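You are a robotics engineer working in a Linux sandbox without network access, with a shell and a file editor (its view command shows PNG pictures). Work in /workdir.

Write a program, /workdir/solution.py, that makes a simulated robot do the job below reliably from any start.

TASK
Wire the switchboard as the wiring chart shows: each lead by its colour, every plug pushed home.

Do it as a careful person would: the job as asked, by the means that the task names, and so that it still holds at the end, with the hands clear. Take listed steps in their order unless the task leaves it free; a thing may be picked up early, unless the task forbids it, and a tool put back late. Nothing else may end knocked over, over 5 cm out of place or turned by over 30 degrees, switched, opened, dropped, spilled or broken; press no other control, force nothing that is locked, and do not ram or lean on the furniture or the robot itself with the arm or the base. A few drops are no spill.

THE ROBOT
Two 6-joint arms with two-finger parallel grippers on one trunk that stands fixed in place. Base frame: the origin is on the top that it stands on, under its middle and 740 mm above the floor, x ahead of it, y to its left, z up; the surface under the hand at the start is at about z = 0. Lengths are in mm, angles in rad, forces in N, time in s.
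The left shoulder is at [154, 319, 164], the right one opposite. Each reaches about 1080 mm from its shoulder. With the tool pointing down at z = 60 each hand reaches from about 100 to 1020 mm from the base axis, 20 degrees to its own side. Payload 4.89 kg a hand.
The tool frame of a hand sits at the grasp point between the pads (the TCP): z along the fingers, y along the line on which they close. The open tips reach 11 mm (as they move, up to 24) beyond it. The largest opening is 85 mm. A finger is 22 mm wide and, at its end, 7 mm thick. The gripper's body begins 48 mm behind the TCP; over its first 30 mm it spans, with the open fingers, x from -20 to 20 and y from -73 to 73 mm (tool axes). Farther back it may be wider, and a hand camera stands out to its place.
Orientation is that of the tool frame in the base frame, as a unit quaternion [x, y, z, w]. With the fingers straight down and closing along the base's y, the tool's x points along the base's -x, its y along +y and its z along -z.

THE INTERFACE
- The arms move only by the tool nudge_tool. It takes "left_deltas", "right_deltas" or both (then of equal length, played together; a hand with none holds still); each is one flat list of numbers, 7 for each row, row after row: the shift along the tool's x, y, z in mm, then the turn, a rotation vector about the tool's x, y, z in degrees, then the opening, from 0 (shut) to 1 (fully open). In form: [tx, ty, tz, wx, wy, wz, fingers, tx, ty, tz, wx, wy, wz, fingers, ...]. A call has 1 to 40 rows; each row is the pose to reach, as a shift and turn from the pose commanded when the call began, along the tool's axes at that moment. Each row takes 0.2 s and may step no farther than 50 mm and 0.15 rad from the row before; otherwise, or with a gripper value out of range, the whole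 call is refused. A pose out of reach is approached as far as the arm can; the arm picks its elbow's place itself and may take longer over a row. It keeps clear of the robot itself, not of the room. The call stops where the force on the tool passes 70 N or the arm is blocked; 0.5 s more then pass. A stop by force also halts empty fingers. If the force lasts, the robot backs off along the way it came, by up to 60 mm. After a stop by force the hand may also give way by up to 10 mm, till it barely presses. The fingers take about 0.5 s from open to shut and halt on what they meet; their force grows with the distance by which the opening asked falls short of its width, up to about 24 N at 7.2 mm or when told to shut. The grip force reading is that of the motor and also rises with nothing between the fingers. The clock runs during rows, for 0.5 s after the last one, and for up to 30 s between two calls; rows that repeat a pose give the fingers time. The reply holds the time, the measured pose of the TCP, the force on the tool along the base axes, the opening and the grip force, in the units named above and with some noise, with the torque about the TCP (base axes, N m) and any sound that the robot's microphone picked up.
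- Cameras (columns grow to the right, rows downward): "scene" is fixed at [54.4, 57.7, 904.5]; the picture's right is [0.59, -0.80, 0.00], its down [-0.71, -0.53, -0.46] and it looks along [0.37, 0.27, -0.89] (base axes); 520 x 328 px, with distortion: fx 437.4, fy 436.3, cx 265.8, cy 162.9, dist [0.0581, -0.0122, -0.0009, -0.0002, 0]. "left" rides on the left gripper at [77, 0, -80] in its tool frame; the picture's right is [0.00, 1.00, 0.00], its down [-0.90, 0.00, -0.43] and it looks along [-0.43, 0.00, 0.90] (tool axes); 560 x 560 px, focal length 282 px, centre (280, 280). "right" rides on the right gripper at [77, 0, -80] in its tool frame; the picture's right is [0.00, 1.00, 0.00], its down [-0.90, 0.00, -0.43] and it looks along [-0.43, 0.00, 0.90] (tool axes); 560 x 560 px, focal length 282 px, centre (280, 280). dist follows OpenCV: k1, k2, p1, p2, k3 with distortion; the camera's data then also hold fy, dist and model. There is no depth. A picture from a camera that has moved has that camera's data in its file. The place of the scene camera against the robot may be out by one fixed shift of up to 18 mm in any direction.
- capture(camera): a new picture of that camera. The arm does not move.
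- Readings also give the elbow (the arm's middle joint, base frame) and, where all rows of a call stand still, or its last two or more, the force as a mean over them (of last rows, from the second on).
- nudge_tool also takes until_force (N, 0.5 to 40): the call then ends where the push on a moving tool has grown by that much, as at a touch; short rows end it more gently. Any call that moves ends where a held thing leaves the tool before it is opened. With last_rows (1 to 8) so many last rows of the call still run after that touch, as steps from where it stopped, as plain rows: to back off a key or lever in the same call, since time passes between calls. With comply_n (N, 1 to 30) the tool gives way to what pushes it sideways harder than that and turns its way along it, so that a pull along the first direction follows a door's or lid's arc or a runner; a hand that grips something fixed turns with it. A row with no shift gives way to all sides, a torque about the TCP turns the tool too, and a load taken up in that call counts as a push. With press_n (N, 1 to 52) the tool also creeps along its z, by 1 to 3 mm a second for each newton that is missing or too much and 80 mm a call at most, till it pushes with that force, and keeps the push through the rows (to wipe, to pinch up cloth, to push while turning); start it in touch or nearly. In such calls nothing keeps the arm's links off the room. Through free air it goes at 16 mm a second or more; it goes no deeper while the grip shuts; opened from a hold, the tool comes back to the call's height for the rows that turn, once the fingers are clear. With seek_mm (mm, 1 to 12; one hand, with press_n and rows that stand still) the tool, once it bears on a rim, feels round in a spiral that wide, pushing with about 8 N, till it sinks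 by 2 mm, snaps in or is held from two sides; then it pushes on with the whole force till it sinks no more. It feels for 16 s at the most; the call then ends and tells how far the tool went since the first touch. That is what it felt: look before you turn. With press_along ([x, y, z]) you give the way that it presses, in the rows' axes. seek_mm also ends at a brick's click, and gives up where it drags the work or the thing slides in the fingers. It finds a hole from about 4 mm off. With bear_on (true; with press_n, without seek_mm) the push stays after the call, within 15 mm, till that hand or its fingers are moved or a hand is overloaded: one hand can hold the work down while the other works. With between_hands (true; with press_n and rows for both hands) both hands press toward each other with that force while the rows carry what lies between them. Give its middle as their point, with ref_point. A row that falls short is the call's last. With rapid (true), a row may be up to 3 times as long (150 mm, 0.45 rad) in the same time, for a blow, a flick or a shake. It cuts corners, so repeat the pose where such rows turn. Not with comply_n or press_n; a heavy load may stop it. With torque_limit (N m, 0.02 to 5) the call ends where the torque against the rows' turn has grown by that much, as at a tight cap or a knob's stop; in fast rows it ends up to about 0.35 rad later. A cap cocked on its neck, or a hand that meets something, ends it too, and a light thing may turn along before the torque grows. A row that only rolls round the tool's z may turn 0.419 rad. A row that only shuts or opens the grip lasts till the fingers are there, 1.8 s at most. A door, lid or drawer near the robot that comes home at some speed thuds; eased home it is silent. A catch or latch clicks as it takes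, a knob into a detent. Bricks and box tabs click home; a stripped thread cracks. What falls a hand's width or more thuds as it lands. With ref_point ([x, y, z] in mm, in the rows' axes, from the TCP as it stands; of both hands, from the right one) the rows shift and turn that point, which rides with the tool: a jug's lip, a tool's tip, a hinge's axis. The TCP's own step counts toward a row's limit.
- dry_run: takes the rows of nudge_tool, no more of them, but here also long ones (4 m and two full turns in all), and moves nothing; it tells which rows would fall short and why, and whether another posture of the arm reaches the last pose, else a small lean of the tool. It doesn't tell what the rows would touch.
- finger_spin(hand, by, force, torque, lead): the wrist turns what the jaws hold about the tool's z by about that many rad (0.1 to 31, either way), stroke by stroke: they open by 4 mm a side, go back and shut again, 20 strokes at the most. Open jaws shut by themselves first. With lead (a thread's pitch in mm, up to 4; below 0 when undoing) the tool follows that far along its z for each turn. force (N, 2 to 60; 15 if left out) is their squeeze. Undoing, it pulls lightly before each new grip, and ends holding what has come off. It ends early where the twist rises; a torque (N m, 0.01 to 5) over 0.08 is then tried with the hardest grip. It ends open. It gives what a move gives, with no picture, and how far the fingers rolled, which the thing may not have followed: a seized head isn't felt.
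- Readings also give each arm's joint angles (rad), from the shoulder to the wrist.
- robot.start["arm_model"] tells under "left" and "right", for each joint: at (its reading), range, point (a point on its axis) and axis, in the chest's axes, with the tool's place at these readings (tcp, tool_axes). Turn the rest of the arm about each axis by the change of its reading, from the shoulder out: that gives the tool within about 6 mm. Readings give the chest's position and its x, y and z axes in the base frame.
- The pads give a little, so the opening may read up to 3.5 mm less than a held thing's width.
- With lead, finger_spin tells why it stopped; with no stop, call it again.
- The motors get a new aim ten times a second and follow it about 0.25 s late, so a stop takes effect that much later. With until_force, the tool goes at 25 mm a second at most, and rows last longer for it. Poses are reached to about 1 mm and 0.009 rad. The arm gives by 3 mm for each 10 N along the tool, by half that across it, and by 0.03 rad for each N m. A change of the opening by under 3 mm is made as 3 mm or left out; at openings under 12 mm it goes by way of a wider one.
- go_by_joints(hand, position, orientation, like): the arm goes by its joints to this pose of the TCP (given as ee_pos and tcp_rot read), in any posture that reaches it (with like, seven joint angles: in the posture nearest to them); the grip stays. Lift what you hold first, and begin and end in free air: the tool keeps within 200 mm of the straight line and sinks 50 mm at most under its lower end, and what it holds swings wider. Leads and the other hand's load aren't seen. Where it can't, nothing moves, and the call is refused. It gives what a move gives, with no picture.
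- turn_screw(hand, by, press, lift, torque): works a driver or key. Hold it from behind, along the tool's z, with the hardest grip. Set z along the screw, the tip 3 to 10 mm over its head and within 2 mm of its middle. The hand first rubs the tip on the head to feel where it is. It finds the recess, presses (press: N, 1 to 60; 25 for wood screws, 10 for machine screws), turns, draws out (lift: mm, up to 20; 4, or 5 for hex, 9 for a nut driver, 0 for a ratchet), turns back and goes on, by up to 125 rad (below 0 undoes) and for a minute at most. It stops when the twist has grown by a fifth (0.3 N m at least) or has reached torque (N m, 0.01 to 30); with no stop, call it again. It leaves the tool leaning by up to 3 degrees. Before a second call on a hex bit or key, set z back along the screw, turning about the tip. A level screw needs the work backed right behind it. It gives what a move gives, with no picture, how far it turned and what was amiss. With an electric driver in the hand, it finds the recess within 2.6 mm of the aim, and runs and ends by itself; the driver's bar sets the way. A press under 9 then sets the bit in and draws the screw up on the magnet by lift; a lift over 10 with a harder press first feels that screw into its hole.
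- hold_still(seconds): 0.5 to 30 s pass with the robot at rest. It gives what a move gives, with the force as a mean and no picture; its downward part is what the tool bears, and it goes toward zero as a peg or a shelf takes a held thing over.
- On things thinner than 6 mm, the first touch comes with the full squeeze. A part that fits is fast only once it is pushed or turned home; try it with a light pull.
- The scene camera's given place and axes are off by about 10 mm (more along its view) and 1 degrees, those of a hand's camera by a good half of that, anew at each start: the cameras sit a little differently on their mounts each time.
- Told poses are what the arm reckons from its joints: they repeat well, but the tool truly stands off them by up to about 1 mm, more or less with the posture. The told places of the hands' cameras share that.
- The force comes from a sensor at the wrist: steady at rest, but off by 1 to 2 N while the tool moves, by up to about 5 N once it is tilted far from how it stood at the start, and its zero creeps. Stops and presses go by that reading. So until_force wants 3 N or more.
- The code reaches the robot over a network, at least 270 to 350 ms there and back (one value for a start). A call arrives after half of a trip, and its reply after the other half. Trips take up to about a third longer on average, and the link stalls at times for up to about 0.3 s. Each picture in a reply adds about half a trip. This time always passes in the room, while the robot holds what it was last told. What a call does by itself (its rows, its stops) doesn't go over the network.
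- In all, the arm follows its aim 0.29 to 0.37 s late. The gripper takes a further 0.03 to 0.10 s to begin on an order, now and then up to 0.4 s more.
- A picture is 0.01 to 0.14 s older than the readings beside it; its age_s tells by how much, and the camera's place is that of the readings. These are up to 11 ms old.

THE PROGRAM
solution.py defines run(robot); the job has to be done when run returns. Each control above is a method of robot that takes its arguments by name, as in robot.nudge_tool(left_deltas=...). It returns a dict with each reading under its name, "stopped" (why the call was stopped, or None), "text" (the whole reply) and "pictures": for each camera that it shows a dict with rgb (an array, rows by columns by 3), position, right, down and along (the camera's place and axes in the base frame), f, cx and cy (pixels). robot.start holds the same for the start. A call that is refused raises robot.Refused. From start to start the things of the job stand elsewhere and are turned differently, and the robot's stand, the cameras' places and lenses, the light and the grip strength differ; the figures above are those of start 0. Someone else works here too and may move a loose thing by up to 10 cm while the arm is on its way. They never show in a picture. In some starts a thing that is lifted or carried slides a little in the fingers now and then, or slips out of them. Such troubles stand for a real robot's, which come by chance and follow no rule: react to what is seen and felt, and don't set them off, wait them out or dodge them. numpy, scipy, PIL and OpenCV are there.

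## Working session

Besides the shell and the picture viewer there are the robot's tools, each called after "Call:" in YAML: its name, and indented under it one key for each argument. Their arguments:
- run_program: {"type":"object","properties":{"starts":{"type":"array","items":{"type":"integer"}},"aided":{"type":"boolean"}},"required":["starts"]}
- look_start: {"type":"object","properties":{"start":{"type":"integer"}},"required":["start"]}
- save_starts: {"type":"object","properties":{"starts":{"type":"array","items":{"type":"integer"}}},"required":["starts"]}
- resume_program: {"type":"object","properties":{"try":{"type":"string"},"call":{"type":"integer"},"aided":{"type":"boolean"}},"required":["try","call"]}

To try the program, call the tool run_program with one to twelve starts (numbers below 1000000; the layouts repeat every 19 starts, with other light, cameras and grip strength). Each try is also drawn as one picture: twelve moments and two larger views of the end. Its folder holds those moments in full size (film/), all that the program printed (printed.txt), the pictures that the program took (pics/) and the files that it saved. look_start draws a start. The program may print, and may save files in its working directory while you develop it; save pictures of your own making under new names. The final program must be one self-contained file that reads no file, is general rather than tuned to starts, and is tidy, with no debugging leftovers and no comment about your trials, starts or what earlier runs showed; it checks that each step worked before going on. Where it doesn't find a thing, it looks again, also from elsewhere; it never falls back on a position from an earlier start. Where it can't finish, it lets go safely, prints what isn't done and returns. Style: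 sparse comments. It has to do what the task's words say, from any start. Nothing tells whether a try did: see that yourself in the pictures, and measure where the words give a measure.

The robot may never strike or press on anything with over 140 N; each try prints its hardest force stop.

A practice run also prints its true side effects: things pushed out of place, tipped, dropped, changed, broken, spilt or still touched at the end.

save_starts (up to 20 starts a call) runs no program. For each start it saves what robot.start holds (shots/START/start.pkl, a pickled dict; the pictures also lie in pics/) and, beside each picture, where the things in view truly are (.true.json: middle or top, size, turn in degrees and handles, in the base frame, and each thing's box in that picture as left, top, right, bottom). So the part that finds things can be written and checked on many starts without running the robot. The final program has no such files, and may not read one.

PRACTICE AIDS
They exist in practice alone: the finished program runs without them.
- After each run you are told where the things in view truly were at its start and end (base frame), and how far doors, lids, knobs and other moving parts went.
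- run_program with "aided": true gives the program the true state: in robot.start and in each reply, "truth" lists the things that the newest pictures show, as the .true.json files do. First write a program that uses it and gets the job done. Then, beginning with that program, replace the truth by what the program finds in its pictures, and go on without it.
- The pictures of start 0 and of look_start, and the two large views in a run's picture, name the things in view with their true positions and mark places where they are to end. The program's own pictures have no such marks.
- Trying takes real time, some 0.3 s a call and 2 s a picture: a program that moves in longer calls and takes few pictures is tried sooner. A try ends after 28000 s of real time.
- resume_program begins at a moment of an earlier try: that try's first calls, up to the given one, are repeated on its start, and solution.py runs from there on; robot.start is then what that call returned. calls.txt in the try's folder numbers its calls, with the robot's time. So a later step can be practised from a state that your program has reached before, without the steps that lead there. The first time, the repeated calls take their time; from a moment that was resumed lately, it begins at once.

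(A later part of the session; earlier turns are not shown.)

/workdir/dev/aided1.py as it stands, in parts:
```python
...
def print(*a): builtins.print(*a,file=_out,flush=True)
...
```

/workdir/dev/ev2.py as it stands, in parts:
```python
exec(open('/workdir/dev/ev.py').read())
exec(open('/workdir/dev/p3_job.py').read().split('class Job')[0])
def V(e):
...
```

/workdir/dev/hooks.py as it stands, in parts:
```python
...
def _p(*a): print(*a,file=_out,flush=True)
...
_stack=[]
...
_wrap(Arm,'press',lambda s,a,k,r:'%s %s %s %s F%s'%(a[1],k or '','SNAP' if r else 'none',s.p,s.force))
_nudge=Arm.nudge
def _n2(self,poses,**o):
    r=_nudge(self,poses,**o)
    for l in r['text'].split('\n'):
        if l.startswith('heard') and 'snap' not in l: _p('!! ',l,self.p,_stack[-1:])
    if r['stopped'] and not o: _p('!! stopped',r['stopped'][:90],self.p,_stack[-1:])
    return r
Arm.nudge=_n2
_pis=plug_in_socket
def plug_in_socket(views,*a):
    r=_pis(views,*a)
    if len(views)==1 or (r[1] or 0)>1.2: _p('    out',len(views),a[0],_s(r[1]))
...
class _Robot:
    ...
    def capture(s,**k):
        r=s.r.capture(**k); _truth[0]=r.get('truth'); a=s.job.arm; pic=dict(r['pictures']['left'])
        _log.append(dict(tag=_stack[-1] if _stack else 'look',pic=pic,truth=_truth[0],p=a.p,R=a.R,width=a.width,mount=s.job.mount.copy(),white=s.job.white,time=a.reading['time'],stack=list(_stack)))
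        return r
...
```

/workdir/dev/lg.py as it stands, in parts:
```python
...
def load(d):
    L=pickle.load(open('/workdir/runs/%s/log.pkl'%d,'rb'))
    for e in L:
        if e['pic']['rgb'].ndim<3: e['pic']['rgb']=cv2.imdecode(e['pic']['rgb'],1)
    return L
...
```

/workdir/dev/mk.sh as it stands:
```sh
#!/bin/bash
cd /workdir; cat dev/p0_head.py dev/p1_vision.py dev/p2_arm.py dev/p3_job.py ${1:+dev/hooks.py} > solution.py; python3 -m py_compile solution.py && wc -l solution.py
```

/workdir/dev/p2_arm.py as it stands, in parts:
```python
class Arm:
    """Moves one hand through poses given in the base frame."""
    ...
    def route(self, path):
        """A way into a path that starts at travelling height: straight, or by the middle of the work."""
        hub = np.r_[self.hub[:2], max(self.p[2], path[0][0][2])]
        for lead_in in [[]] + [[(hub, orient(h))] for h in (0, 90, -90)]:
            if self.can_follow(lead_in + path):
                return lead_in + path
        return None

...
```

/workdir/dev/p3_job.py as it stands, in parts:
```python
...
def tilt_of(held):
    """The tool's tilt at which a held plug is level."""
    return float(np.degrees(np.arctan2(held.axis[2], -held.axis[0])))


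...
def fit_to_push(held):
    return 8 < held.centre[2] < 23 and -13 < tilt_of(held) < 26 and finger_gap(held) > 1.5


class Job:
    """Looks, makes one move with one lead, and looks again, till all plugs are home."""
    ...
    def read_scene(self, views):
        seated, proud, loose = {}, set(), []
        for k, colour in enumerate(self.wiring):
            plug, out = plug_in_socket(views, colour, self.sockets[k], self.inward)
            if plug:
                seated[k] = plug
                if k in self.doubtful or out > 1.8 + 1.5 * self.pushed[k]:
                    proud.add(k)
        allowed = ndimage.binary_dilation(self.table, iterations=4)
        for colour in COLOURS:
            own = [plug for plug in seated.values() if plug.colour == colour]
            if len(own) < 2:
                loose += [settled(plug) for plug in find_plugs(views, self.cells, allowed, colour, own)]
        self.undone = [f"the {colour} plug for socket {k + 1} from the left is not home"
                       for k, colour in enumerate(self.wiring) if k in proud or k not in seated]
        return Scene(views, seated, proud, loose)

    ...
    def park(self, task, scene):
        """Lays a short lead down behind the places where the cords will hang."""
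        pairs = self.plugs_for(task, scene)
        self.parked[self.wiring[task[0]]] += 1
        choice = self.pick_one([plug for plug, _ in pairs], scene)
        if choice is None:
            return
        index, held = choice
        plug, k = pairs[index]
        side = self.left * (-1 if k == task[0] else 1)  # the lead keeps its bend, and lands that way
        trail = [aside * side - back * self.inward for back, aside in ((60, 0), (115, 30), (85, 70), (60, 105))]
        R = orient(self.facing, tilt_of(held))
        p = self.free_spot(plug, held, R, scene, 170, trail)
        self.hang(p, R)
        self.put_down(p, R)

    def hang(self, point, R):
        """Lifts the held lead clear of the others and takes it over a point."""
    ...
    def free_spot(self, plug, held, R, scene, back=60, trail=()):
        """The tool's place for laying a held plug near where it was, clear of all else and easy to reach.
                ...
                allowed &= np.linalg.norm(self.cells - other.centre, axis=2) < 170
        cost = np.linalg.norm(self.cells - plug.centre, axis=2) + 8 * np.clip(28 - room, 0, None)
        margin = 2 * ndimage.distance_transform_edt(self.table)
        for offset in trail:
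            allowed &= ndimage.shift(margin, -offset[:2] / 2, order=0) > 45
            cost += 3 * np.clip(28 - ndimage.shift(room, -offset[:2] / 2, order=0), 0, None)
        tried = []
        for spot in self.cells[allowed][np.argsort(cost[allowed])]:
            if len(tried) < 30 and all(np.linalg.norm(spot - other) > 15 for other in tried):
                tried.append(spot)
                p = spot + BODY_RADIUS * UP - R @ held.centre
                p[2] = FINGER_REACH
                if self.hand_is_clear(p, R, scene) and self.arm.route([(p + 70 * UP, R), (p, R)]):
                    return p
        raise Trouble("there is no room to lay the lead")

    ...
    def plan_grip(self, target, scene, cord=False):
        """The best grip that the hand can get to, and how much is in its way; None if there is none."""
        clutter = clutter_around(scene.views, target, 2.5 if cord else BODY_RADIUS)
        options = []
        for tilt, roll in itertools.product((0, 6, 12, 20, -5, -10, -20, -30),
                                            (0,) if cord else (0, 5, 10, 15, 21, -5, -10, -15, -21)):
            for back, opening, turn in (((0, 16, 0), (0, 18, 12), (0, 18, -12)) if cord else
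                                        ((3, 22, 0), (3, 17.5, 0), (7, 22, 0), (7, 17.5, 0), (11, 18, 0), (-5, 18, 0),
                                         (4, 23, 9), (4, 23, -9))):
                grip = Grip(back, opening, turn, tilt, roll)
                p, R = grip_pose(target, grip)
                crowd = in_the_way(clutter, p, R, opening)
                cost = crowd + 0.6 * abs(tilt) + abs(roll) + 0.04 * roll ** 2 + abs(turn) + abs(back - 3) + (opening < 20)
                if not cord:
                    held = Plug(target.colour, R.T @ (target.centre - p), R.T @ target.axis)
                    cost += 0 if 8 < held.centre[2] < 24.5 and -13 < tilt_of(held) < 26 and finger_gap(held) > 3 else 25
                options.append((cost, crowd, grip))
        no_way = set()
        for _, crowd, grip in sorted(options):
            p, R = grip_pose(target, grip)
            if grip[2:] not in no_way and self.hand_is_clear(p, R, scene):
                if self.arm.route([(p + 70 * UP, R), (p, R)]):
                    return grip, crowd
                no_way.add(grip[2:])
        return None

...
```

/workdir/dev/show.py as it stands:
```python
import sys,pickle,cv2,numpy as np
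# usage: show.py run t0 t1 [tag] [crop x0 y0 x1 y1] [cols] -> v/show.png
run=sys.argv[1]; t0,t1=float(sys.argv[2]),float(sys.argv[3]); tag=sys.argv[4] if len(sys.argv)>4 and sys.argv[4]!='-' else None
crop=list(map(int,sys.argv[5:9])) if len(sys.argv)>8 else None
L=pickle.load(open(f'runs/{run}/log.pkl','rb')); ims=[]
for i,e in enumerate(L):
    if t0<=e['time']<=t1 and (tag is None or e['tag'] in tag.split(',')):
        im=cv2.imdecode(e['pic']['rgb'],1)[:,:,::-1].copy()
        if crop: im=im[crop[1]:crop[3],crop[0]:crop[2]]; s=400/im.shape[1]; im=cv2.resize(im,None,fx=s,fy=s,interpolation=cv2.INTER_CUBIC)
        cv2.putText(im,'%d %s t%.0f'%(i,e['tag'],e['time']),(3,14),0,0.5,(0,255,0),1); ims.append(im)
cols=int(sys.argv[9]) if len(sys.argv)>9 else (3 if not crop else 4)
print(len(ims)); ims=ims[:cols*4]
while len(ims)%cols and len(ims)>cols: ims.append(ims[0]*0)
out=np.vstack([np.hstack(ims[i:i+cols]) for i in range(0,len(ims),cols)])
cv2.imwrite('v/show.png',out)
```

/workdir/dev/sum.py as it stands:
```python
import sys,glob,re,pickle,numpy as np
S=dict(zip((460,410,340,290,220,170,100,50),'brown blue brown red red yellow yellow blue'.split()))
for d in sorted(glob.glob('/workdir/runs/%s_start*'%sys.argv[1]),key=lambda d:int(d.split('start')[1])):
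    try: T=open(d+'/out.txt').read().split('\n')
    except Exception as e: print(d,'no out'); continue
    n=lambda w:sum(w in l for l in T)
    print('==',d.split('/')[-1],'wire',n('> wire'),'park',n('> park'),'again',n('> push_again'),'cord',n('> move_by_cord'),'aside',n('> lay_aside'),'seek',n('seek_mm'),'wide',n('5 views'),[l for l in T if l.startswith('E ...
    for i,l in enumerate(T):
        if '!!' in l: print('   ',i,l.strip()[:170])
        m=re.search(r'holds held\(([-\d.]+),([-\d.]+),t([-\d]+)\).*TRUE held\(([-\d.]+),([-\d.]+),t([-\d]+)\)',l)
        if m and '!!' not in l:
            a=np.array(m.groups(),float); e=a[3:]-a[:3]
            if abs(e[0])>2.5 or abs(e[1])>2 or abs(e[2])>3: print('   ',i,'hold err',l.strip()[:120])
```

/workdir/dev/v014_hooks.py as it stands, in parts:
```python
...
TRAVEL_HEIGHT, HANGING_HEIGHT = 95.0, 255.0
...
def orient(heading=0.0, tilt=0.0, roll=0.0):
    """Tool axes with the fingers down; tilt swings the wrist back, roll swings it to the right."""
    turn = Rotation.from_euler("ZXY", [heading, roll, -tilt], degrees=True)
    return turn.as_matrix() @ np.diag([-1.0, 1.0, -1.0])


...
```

View /workdir/runs/014_start9/film.png

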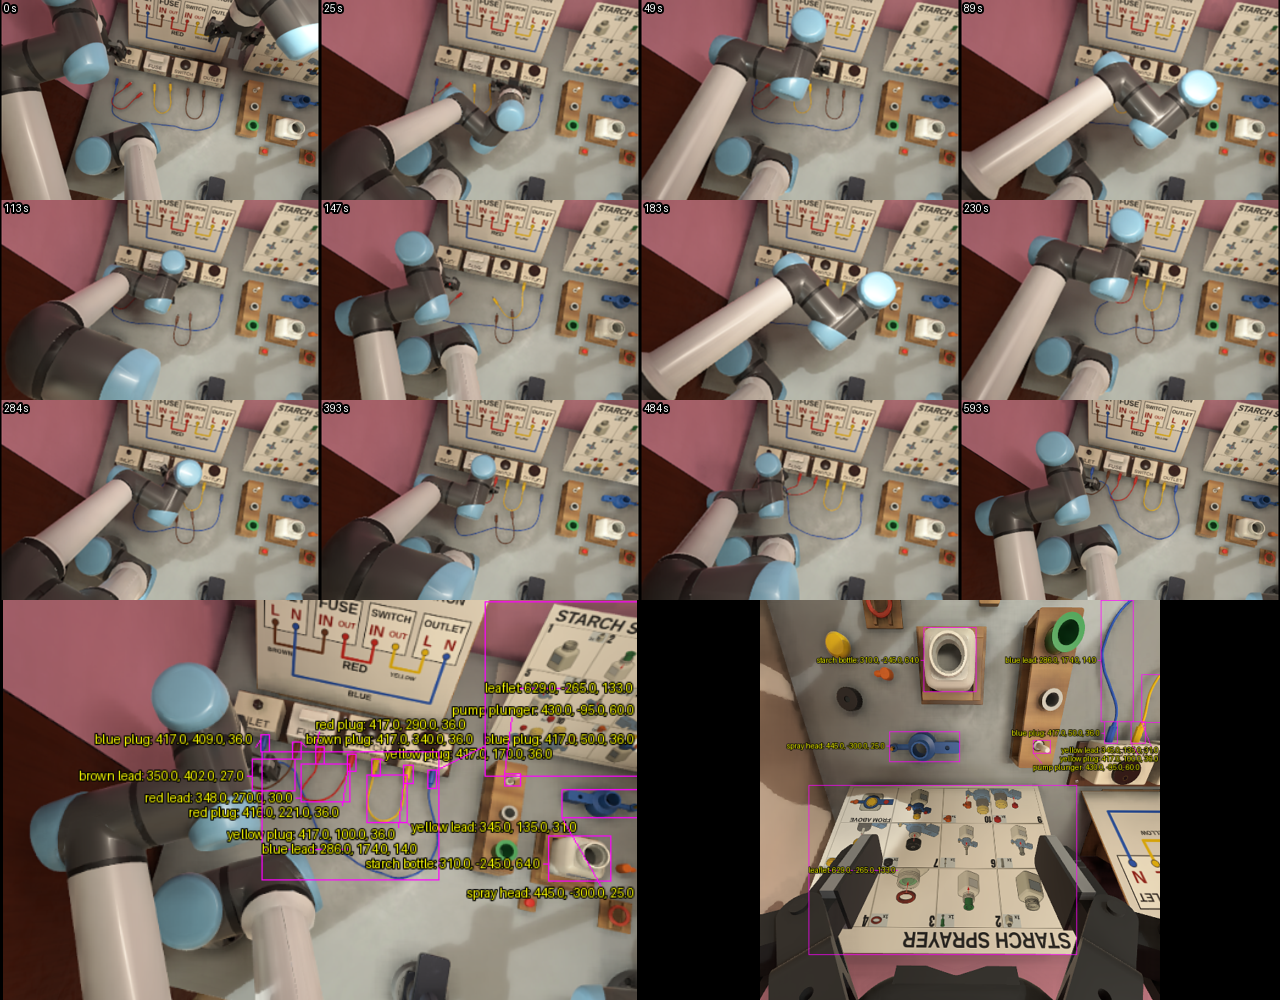

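```bash
cd /workdir && sed -n 26,112p runs/014_start9/out.txt | grep -v "close_on\|out 1" | cut -c1-170; python3 dev/show.py 014_start9 215 600 survey 100 20 560 330 4 >/dev/null; cat > /tmp/a.py <<'EOF'
exec(open('/workdir/dev/ev2.py').read())
L=load('014_start9'); E=[e for e in L if e['tag']=='survey' and abs(e['p'][1]-255)<20 and e['time']>170]
ims=[]
for e in E[:12]:
    im=bgr(e)[20:320,130:560].copy(); cv2.putText(im,'t%.0f'%e['time'],(3,14),0,0.5,(0,255,0),1); ims.append(im)
while len(ims)%4: ims.append(ims[0]*0)
cv2.imwrite('/workdir/v/show.png',np.vstack([np.hstack(ims[i:i+4]) for i in range(0,len(ims),4)]))
EOF
python3 /tmp/a.py
```

```text
   read_scene 3 views in56 proud[] [br(263,182,6 h6 p-0) br(293,123,6 h13 p-1) re(326,359,6 h-36 p0) re(360,416,6 h-36 p-0) bl(394,14,6 h-1 p-0) bl(363,469,6 h6 p-1)]
  > wire [[3 4] ] t189
    plan_grip re(326,359,6 h-36 p0) [G(3, 22, 0, 0, 0) 0]
    holds held(-2.8,18.2,t-0) TRUE held(-2.8,18.2,t-0) w12.0
   > insert [held(-2.8,18.2,t-0) 4 ] t207
     holds held(-2.8,18.2,t-0) TRUE held(-3.4,17.9,t0) w12.0
     press 21  SNAP [413.5 220.6  54.7] F[-19.5  -0.6   5.2]
   read_scene 3 views in456 proud[] [br(293,122,6 h15 p-1) br(263,183,6 h10 p-0) re(401,263,6 h-32 p1) bl(394,14,6 h-1 p0) bl(398,282,6 h-8 p-1)]
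  > wire [[3 4] ] t233
    plan_grip re(401,263,6 h-32 p1) [G(-5, 18, 0, 20, 15) 32]
   > move_by_cord [re(401,263,6 h-32 p1) ] t233
     plan_grip re(320,238,2 h-59 p-0) [G(0, 16, 0, 0, 0) 18]
     plan_grip re(315,282,2 h-84 p-0) [G(0, 16, 0, 6, 0) 37]
    holds held(3.9,23.3,t20) TRUE held(2.9,23.4,t20) w12.0
   > lay_aside [held(3.9,23.3,t20) re(401,263,6 h-32 p1) ] t256
     free_spot [365.3 251.6  25. ]
   read_scene 3 views in456 proud[] [br(293,122,6 h14 p-1) br(263,183,6 h10 p-0) re(391,247,6 h-41 p-1) bl(394,14,6 h-1 p-0) bl(385,269,6 h-16 p-1)]
  > wire [[3 4] ] t274
    plan_grip re(391,247,6 h-41 p-1) [G(3, 17.5, 0, 0, 15) 35]
   > move_by_cord [re(391,247,6 h-41 p-1) ] t274
     plan_grip re(317,234,2 h-60 p-0) [G(0, 16, 0, 6, 0) 16]
     plan_grip re(313,277,2 h-80 p-0) [G(0, 18, -12, 0, 0) 40]
    holds held(-2.1,21.0,t0) TRUE held(-4.1,19.7,t-2) w12.0
   > insert [held(-2.1,21.0,t0) 3 ] t297
     holds held(-2.1,21.0,t0) TRUE held(-3.0,20.7,t-3) w12.0
     press 21  SNAP [413.4 290.5  56.3] F[-20.2   2.8   2.7]
   read_scene 3 views in3456 proud[] [br(263,182,6 h10 p-0) br(289,121,6 h14 p-1) bl(394,14,6 h-1 p-0) bl(401,300,29 h11 p-10)]
  > wire [[1] ] t324
    plan_grip bl(401,300,29 h11 p-10) None
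   > move_by_cord [bl(401,300,29 h11 p-10) ] t324
     plan_grip bl(325,308,2 h-42 p-0) [G(0, 16, 0, 6, 0) 14]
     plan_grip bl(317,316,2 h-49 p-0) [G(0, 16, 0, 0, 0) 6]
    > lay_aside [held(-67.0,-4.5,t0) bl(401,300,29 h11 p-10) ] t344
      free_spot [287.2 234.   25. ]
   read_scene 3 views in3456 proud[] [br(293,122,6 h14 p-1) br(263,184,6 h11 p-0) bl(394,14,6 h-1 p-0) bl(368,263,6 h-4 p0)]
  > wire [[1] ] t378
    plan_grip bl(368,263,6 h-4 p0) [G(3, 22, 0, 0, 0) 0]
    holds held(-2.0,18.3,t0) TRUE held(-1.2,17.7,t1) w12.8
   > insert [held(-2.0,18.3,t0) 1 ] t395
     holds held(-2.0,18.3,t0) TRUE held(-1.9,18.4,t1) w12.8
     press 21  SNAP [414.4 410.7  54.5] F[-21.   -0.9   5.7]
   read_scene 3 views in13456 proud[] [br(263,184,6 h11 p-0) br(290,122,7 h15 p-1) bl(394,14,6 h-0 p-0)]
  > wire [[0 2] ] t419
    plan_grip br(263,184,6 h11 p-0) [G(3, 22, 0, 0, 0) 0]
    holds held(-2.3,18.0,t0) TRUE held(-2.2,18.3,t1) w12.5
   > hang [[369.6 400.4   0. ] ] t436
   > insert [held(-2.3,18.0,t0) 0 ] t443
     holds held(-2.3,18.0,t0) TRUE held(-2.8,18.2,t0) w12.5
     press 21  SNAP [413.4 457.2  54. ] F[-18.1   1.9   4.9]
   read_scene 3 views in013456 proud[] [br(356,363,6 h-36 p0) bl(394,14,6 h5 p-0)]
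  > wire [[0 2] ] t467
    plan_grip br(356,363,6 h-36 p0) [G(11, 18, 0, 0, 0) 3]
    holds held(-10.2,18.0,t-0) TRUE held(-11.1,18.1,t0) w12.8
   > insert [held(-10.2,18.0,t-0) 2 ] t486
     holds held(-10.2,18.0,t-0) !!NO TRUE held(-11.3,17.5,t1) w12.8
    > lay_aside [held(-10.2,18.0,t-0) br(330,340,6 h0 p-0) ] t491
      free_spot [319.6 387.4  25. ]
   read_scene 3 views in013456 proud[] [br(334,380,6 h-33 p0) bl(392,13,6 h31 p0)]
  > wire [[0 2] ] t511
    plan_grip br(334,380,6 h-33 p0) [G(3, 22, 0, 0, 0) 0]
    holds held(-2.6,18.5,t-0) TRUE held(-3.3,18.3,t0) w12.8
   > insert [held(-2.6,18.5,t-0) 2 ] t528
     holds held(-2.6,18.5,t-0) TRUE held(-2.9,18.2,t-0) w12.8
     press 21  SNAP [413.2 340.6  54.3] F[-21.1   0.9   5.6]
   read_scene 3 views in0123456 proud[] [bl(392,12,6 h31 p0)]
  > wire [[7] ] t551
    plan_grip bl(392,12,6 h31 p0) [G(3, 22, 0, 0, 0) 0]
    holds held(-2.8,18.5,t0) TRUE held(-2.4,17.5,t0) w12.0
   > insert [held(-2.8,18.5,t0) 7 ] t566
     holds held(-2.8,18.5,t0) TRUE held(-2.8,17.8,t0) w12.0
     press 21  SNAP [413.8  51.   54.2] F[-19.    3.8   2.6]
   read_scene 3 views in01234567 proud[] []
```

View /workdir/v/show.png

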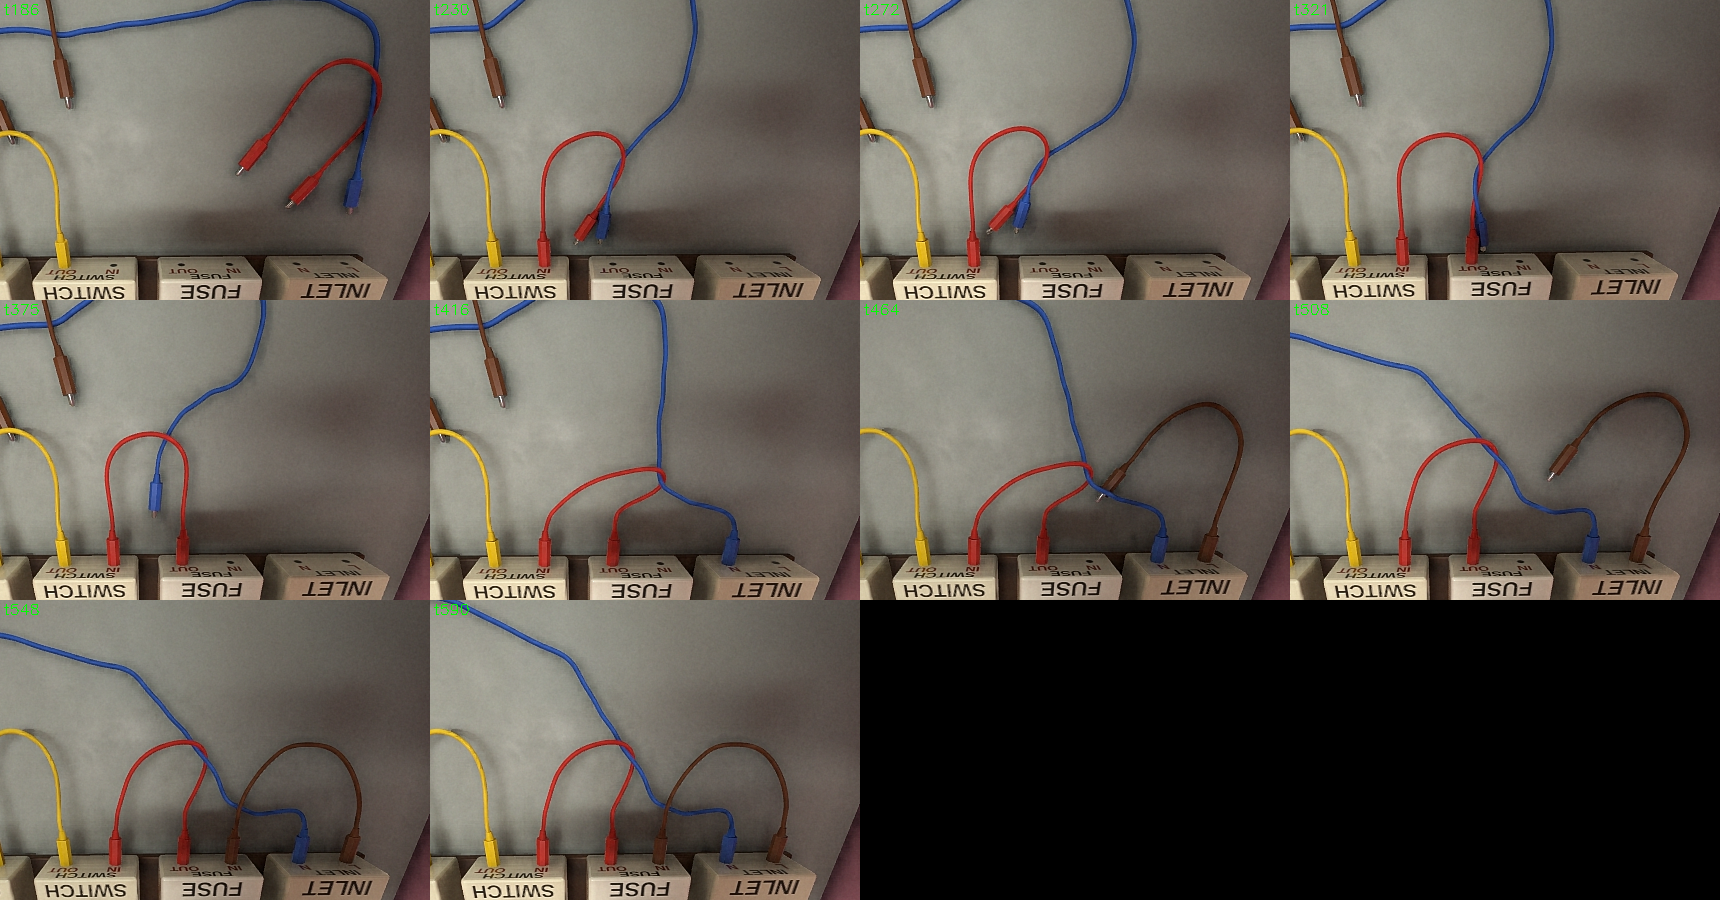

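```bash
cd /workdir; f(){ sed -n "$2" runs/014_start$1/out.txt | grep -v "close_on\|out 1" | cut -c1-190; echo ---; }; f 7 2,16p; f 14 34,48p; f 13 56,82p; f 10 2,14p; f 10 56,80p
```

```text
   read_scene 3 views in proud[] [br(316,118,7 h41 p-2) br(264,168,10 h48 p1) re(316,331,6 h-14 p0) re(332,397,6 h-13 p-0) ye(347,252,6 h13 p0) ye(362,186,6 h13 p-0) bl(327,443,6 h10 p-0) bl
  > park [[0 2] ] t52
    plan_grip br(264,168,10 h48 p1) [G(11, 18, 0, 6, 0) 1]
    free_spot [224.3 152.5  25. ]
   > hang [[224.3 152.5  25. ] ] t72
!! put_down Trouble('the hand has no clear way') [277.6 180.1 254.9] 12.0
 > recover [] t75
   read_scene 3 views in proud[] [br(326,158,6 h56 p1) br(283,188,6 h44 p0) re(317,331,6 h-14 p1) re(332,397,6 h-12 p-0) ye(347,252,6 h13 p0) ye(362,186,6 h14 p0) bl(327,443,6 h9 p-0) bl(395
  > park [[0 2] ] t97
    plan_grip br(283,188,6 h44 p0) [G(3, 17.5, 0, 0, 0) 6]
    free_spot [233.7 154.5  25. ]
   > hang [[233.7 154.5  25. ] ] t119
   read_scene 3 views in proud[] [br(238,155,6 h-3 p-1) br(243,127,6 h22 p-1) re(332,397,6 h-13 p-0) re(316,331,6 h-14 p0) ye(363,186,6 h13 p-0) ye(347,252,6 h14 p0) bl(327,443,6 h9 p-0) bl(
---
   read_scene 3 views in456 proud[] [br(237,153,6 h3 p1) br(252,134,6 h33 p-1) re(135,567,14 h-180 p-1) bl(368,494,6 h1 p-1) bl(368,43,6 h-1 p-0)]
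  > wire [[3 4] ] t240
    plan_grip re(135,567,14 h-180 p-1) None
   > move_by_cord [re(135,567,14 h-180 p-1) ] t240
     plan_grip re(258,580,2 h-110 p-0) None
!! wire Trouble('a plug is out of reach') [300.9 399.8 219.7] 85.3
 > recover [] t240
   read_scene 3 views in456 proud[] [br(237,153,6 h3 p0) br(252,134,7 h33 p-1) re(341,356,6 h61 p0) bl(368,494,6 h1 p-0) bl(368,43,6 h-1 p-0)]
  > wire [[3 4] ] t253
    plan_grip re(341,356,6 h61 p0) [G(3, 22, 0, 0, 0) 0]
    holds held(-2.6,18.3,t1) TRUE held(-1.1,17.8,t-0) w12.8
   > insert [held(-2.6,18.3,t1) 3 ] t272
     holds held(-2.6,18.3,t1) TRUE held(-1.9,18.2,t-0) w12.8
---
    holds held(-3.2,18.1,t-1) TRUE held(-4.8,18.4,t-0) w12.0
   > hang [[370.1 399.    0. ] ] t342
   > insert [held(-3.2,18.1,t-1) 0 ] t349
     holds held(-3.2,18.1,t-1) TRUE held(-5.0,18.9,t-0) w12.0
     press 21  SNAP [413.  456.6  54.6] F[-18.9   5.1   5. ]
   read_scene 3 views in013456 proud[] [br(334,413,14 h-102 p-14) bl(340,67,6 h-1 p-0)]
  > wire [[0 2] ] t374
    plan_grip br(334,413,14 h-102 p-14) [G(3, 17.5, 0, 0, 0) 33]
   > move_by_cord [br(334,413,14 h-102 p-14) ] t374
    holds held(-2.3,19.2,t33) !!NO TRUE held(0.6,20.0,t27) w12.3
   > lay_aside [held(-2.3,19.2,t33) br(334,413,14 h-102 p-14) ] t396
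     free_spot [338.9 402.1  25. ]
   read_scene 3 views in013456 proud[] [br(341,400,12 h-93 p-9) bl(340,67,6 h-1 p-0)]
  > wire [[0 2] ] t418
    plan_grip br(341,400,12 h-93 p-9) [G(3, 17.5, 0, 0, 0) 0]
    holds held(-3.0,18.0,t18) TRUE held(-2.6,17.4,t21) w12.9
   > insert [held(-3.0,18.0,t18) 2 ] t439
     holds held(-3.0,18.0,t18) TRUE held(-2.6,18.0,t20) w12.9
     press 21  SNAP [408.9 339.4  52.6] F[-17.8   3.9   4.5]
    out 3 brown 1.4
   read_scene 3 views in0123456 proud[] [bl(340,67,6 h-1 p-0)]
  > wire [[7] ] t466
---
   read_scene 3 views in proud[] [br(354,149,6 h2 p0) br(357,81,6 h2 p-1) re(132,571,6 h178 p0) re(365,336,6 h-19 p-0) ye(337,291,6 h-1 p0) ye(336,223,6 h-2 p0) bl(389,478,6 h-6 p-0) bl(340,
  > wire [[1] ] t53
    plan_grip bl(389,478,6 h-6 p-0) [G(3, 22, 0, 12, 5) 0]
    holds held(-3.6,22.0,t11) TRUE held(-4.7,22.1,t12) w12.3
   > insert [held(-3.6,22.0,t11) 1 ] t76
     holds held(-3.6,22.0,t11) TRUE held(-4.2,22.1,t11) w12.3
     press 21  SNAP [407.8 410.1  57.4] F[-17.2  -3.2   5. ]
   read_scene 3 views in1 proud[] [br(354,150,6 h2 p0) br(357,82,6 h1 p-1) re(133,571,6 h178 p-0) re(387,401,6 h-18 p0) ye(337,291,6 h-1 p0) ye(335,223,6 h-2 p0) bl(340,30,6 h-7 p-1)]
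  > park [[0 2] ] t102
    plan_grip br(354,150,6 h2 p0) [G(3, 22, 0, 0, 0) 0]
---
    holds held(-2.9,18.4,t0) TRUE held(-2.4,18.0,t0) w12.7
   > insert [held(-2.9,18.4,t0) 3 ] t482
     holds held(-2.9,18.4,t0) TRUE held(-2.2,17.9,t0) w12.7
     press 21  SNAP [413.8 289.9  54.1] F[-17.3  -3.5   4.3]
   read_scene 3 views in13456 proud[] [br(263,120,7 h41 p2) bl(340,30,6 h-6 p-0)]
   read_scene 5 views in13456 proud[] [br(260,124,14 h-2 p-8) bl(340,30,6 h-6 p-0)]
   read_scene 8 views in13456 proud[] [br(259,123,16 h-4 p-4) bl(340,30,6 h-6 p-0)]
  > wire [[0 2] ] t532
    plan_grip br(259,123,16 h-4 p-4) [G(11, 18, 0, 6, -5) 10]
    holds held(-10.9,19.8,t9) TRUE held(-11.8,18.6,t3) w12.0
   > insert [held(-10.9,19.8,t9) 2 ] t562
     holds held(-10.9,19.8,t9) TRUE held(-11.9,18.8,t3) w12.0
     press 21  SNAP [402.  340.   51.3] F[-10.2  -4.   -2.2]
   read_scene 3 views in123456 proud[] [br(301,227,6 h-68 p-0) bl(340,30,6 h-7 p-0)]
  > wire [[0 2] ] t586
    plan_grip br(301,227,6 h-68 p-0) [G(3, 17.5, 0, 0, 10) 9]
    holds held(-2.7,19.6,t0) TRUE held(-4.3,20.3,t0) w12.0
   > insert [held(-2.7,19.6,t0) 0 ] t606
     holds held(-2.7,19.6,t0) TRUE held(-3.9,20.1,t0) w12.0
     press 21  SNAP [412.2 456.3  55.6] F[-17.3  -3.    4.4]
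---
```

```bash
cd /workdir && python3 - <<'EOF'
import re
L=[l.split() for l in open('runs/014_start17/calls.txt')]
print(len(L), set(' '.join(l[3:]) for l in L))
EOF
ls runs/014_start17; grep -E "^ *> |hold|press|close_on" runs/014_start17/out.txt | sed -n 30,52p | cut -c1-130
```

```text
317 {'dry_run', 'nudge_tool', 'capture'}
calls.txt
film
film.png
log.pkl
out.txt
pics
printed.txt
solution.py
    holds held(-3.7,20.7,t6) TRUE held(-4.3,20.3,t6) w12.9
   > insert [held(-3.7,20.7,t6) 1 ] t305
     holds held(-3.7,20.7,t6) TRUE held(-4.2,19.8,t6) w12.9
     press 21  SNAP [410.6 410.3  55.7] F[-19.5   1.4   1.5]
  > wire [[0 2] ] t330
     close_on [ 0.1 -0.3  1.6] w11.8 F[0.5 0.1 0.7]
    holds held(-2.9,20.3,t-1) TRUE held(-2.8,20.9,t1) w11.8
   > hang [[369.4 400.3   0. ] ] t350
   > insert [held(-2.9,20.3,t-1) 0 ] t357
     holds held(-2.9,20.3,t-1) TRUE held(-3.4,20.4,t0) w11.8
     press 21  SNAP [413.7 456.9  56.2] F[-19.6   1.    4.8]
  > wire [[0 2] ] t380
     close_on [ 0.6 -0.3 -0.6] w12.9 F[ 0.7 -0.4  1.7]
    holds held(-2.4,18.1,t-1) TRUE held(-2.7,17.7,t-0) w12.9
   > insert [held(-2.4,18.1,t-1) 2 ] t398
     holds held(-2.4,18.1,t-1) TRUE held(-2.8,18.4,t-0) w12.9
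     press 21  SNAP [414.5 340.3  54.1] F[-20.4  -1.2   2.8]
  > wire [[7] ] t422
     close_on [-0.4 -0.7 -0.6] w11.8 F[ 0.5 -0.1  1.2]
    holds held(-3.4,18.2,t-0) TRUE held(-3.6,18.4,t-0) w11.8
   > insert [held(-3.4,18.2,t-0) 7 ] t437
     holds held(-3.4,18.2,t-0) TRUE held(-3.4,18.4,t-0) w11.8
     press 21  SNAP [413.2  50.   54.4] F[-18.3   0.6   4.1]
```

```bash
cd /workdir
python3 - <<'EOF'
def rep(a,b):
    global s
    assert s.count(a)==1,(s.count(a),a); s=s.replace(a,b)
p='/workdir/dev/hooks.py'; s=open(p).read()
rep("""    if r['stopped'] and not o: _p('!! stopped',r['stopped'][:90],self.p,_stack[-1:])
""","""    if r['stopped'] and not o: _p('!! stopped',r['stopped'][:90],self.p,_stack[-1:])
    elif r['stopped']:
        key=re.sub(r'[-0-9.]+','#',r['stopped'])
        if key not in _stops or '70' in r['stopped']: _p('!!' if _stops else '  ','stop text:',r['stopped'][:200],self.p,self.force,_stack[-1:],o)
        _stops.add(key)
""")
rep("_nudge=Arm.nudge\n","_nudge=Arm.nudge; _stops=set()\n")
s=s.replace("_pis=plug_in_socket","""_hang=Job.hang
def _h2(self,*a,**k):
    r=_hang(self,*a,**k)
    if 'truth' in self.robot.start:
        T=self.robot.r.capture(camera='scene').get('truth') or []; T+=self.robot.r.capture(camera='left').get('truth') or []
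        _p('     hanging',self.arm.p,sorted({(tuple((np.array(t['centre'])-self.arm.p*[1,1,0]).round()),t['tilt']) for t in T if t['name']=='brown plug'}).__repr__().replace('np.float64',''))
    return r
Job.hang=_h2
_pis=plug_in_socket""",1)
open(p,'w').write(s)

p='/workdir/dev/p3_job.py'; s=open(p).read()
rep('''        allowed = ndimage.binary_dilation(self.table, iterations=4)
''','''        allowed = ndimage.binary_dilation(self.table, iterations=4) & (self.cells[..., 1] < self.arm.wall - 14)
''')
rep('return 8 < held.centre[2] < 23 and','return 8 < held.centre[2] < 23.5 and')
rep('8 < held.centre[2] < 24.5 and','8 < held.centre[2] < 24 and')
rep('''        trail = [aside * side - back * self.inward for back, aside in ((60, 0), (115, 30), (85, 70), (60, 105))]
        R = orient(self.facing, tilt_of(held))
        p = self.free_spot(plug, held, R, scene, 170, trail)
        self.hang(p, R)
''','''        trail = [aside * side - back * self.inward for back, aside in ((60, 0), (110, 45), (60, 90), (0, 90))]
        R = orient(self.facing, tilt_of(held))
        p = self.free_spot(plug, held, R, scene, 170, trail)
        self.hang(p + 55 * side, R)
''')
rep('''len(tried) < 30 and all(np.linalg.norm(spot - other) > 15 for other in tried)''','''len(tried) < 80 and all(np.linalg.norm(spot - other) > 18 for other in tried)''')
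open(p,'w').write(s)

p='/workdir/dev/p2_arm.py'; s=open(p).read()
rep('''        hub = np.r_[self.hub[:2], max(self.p[2], path[0][0][2])]
        for lead_in in [[]] + [[(hub, orient(h))] for h in (0, 90, -90)]:
''','''        heights = (max(self.p[2], path[0][0][2]), max(path[0][0][2], TRAVEL_HEIGHT))
        for lead_in in [[]] + [[(np.r_[self.hub[:2], z], orient(h))] for z in heights for h in (0, 90, -90)]:
''')
open(p,'w').write(s)
EOF
dev/mk.sh h
```

```text
1185 solution.py
```

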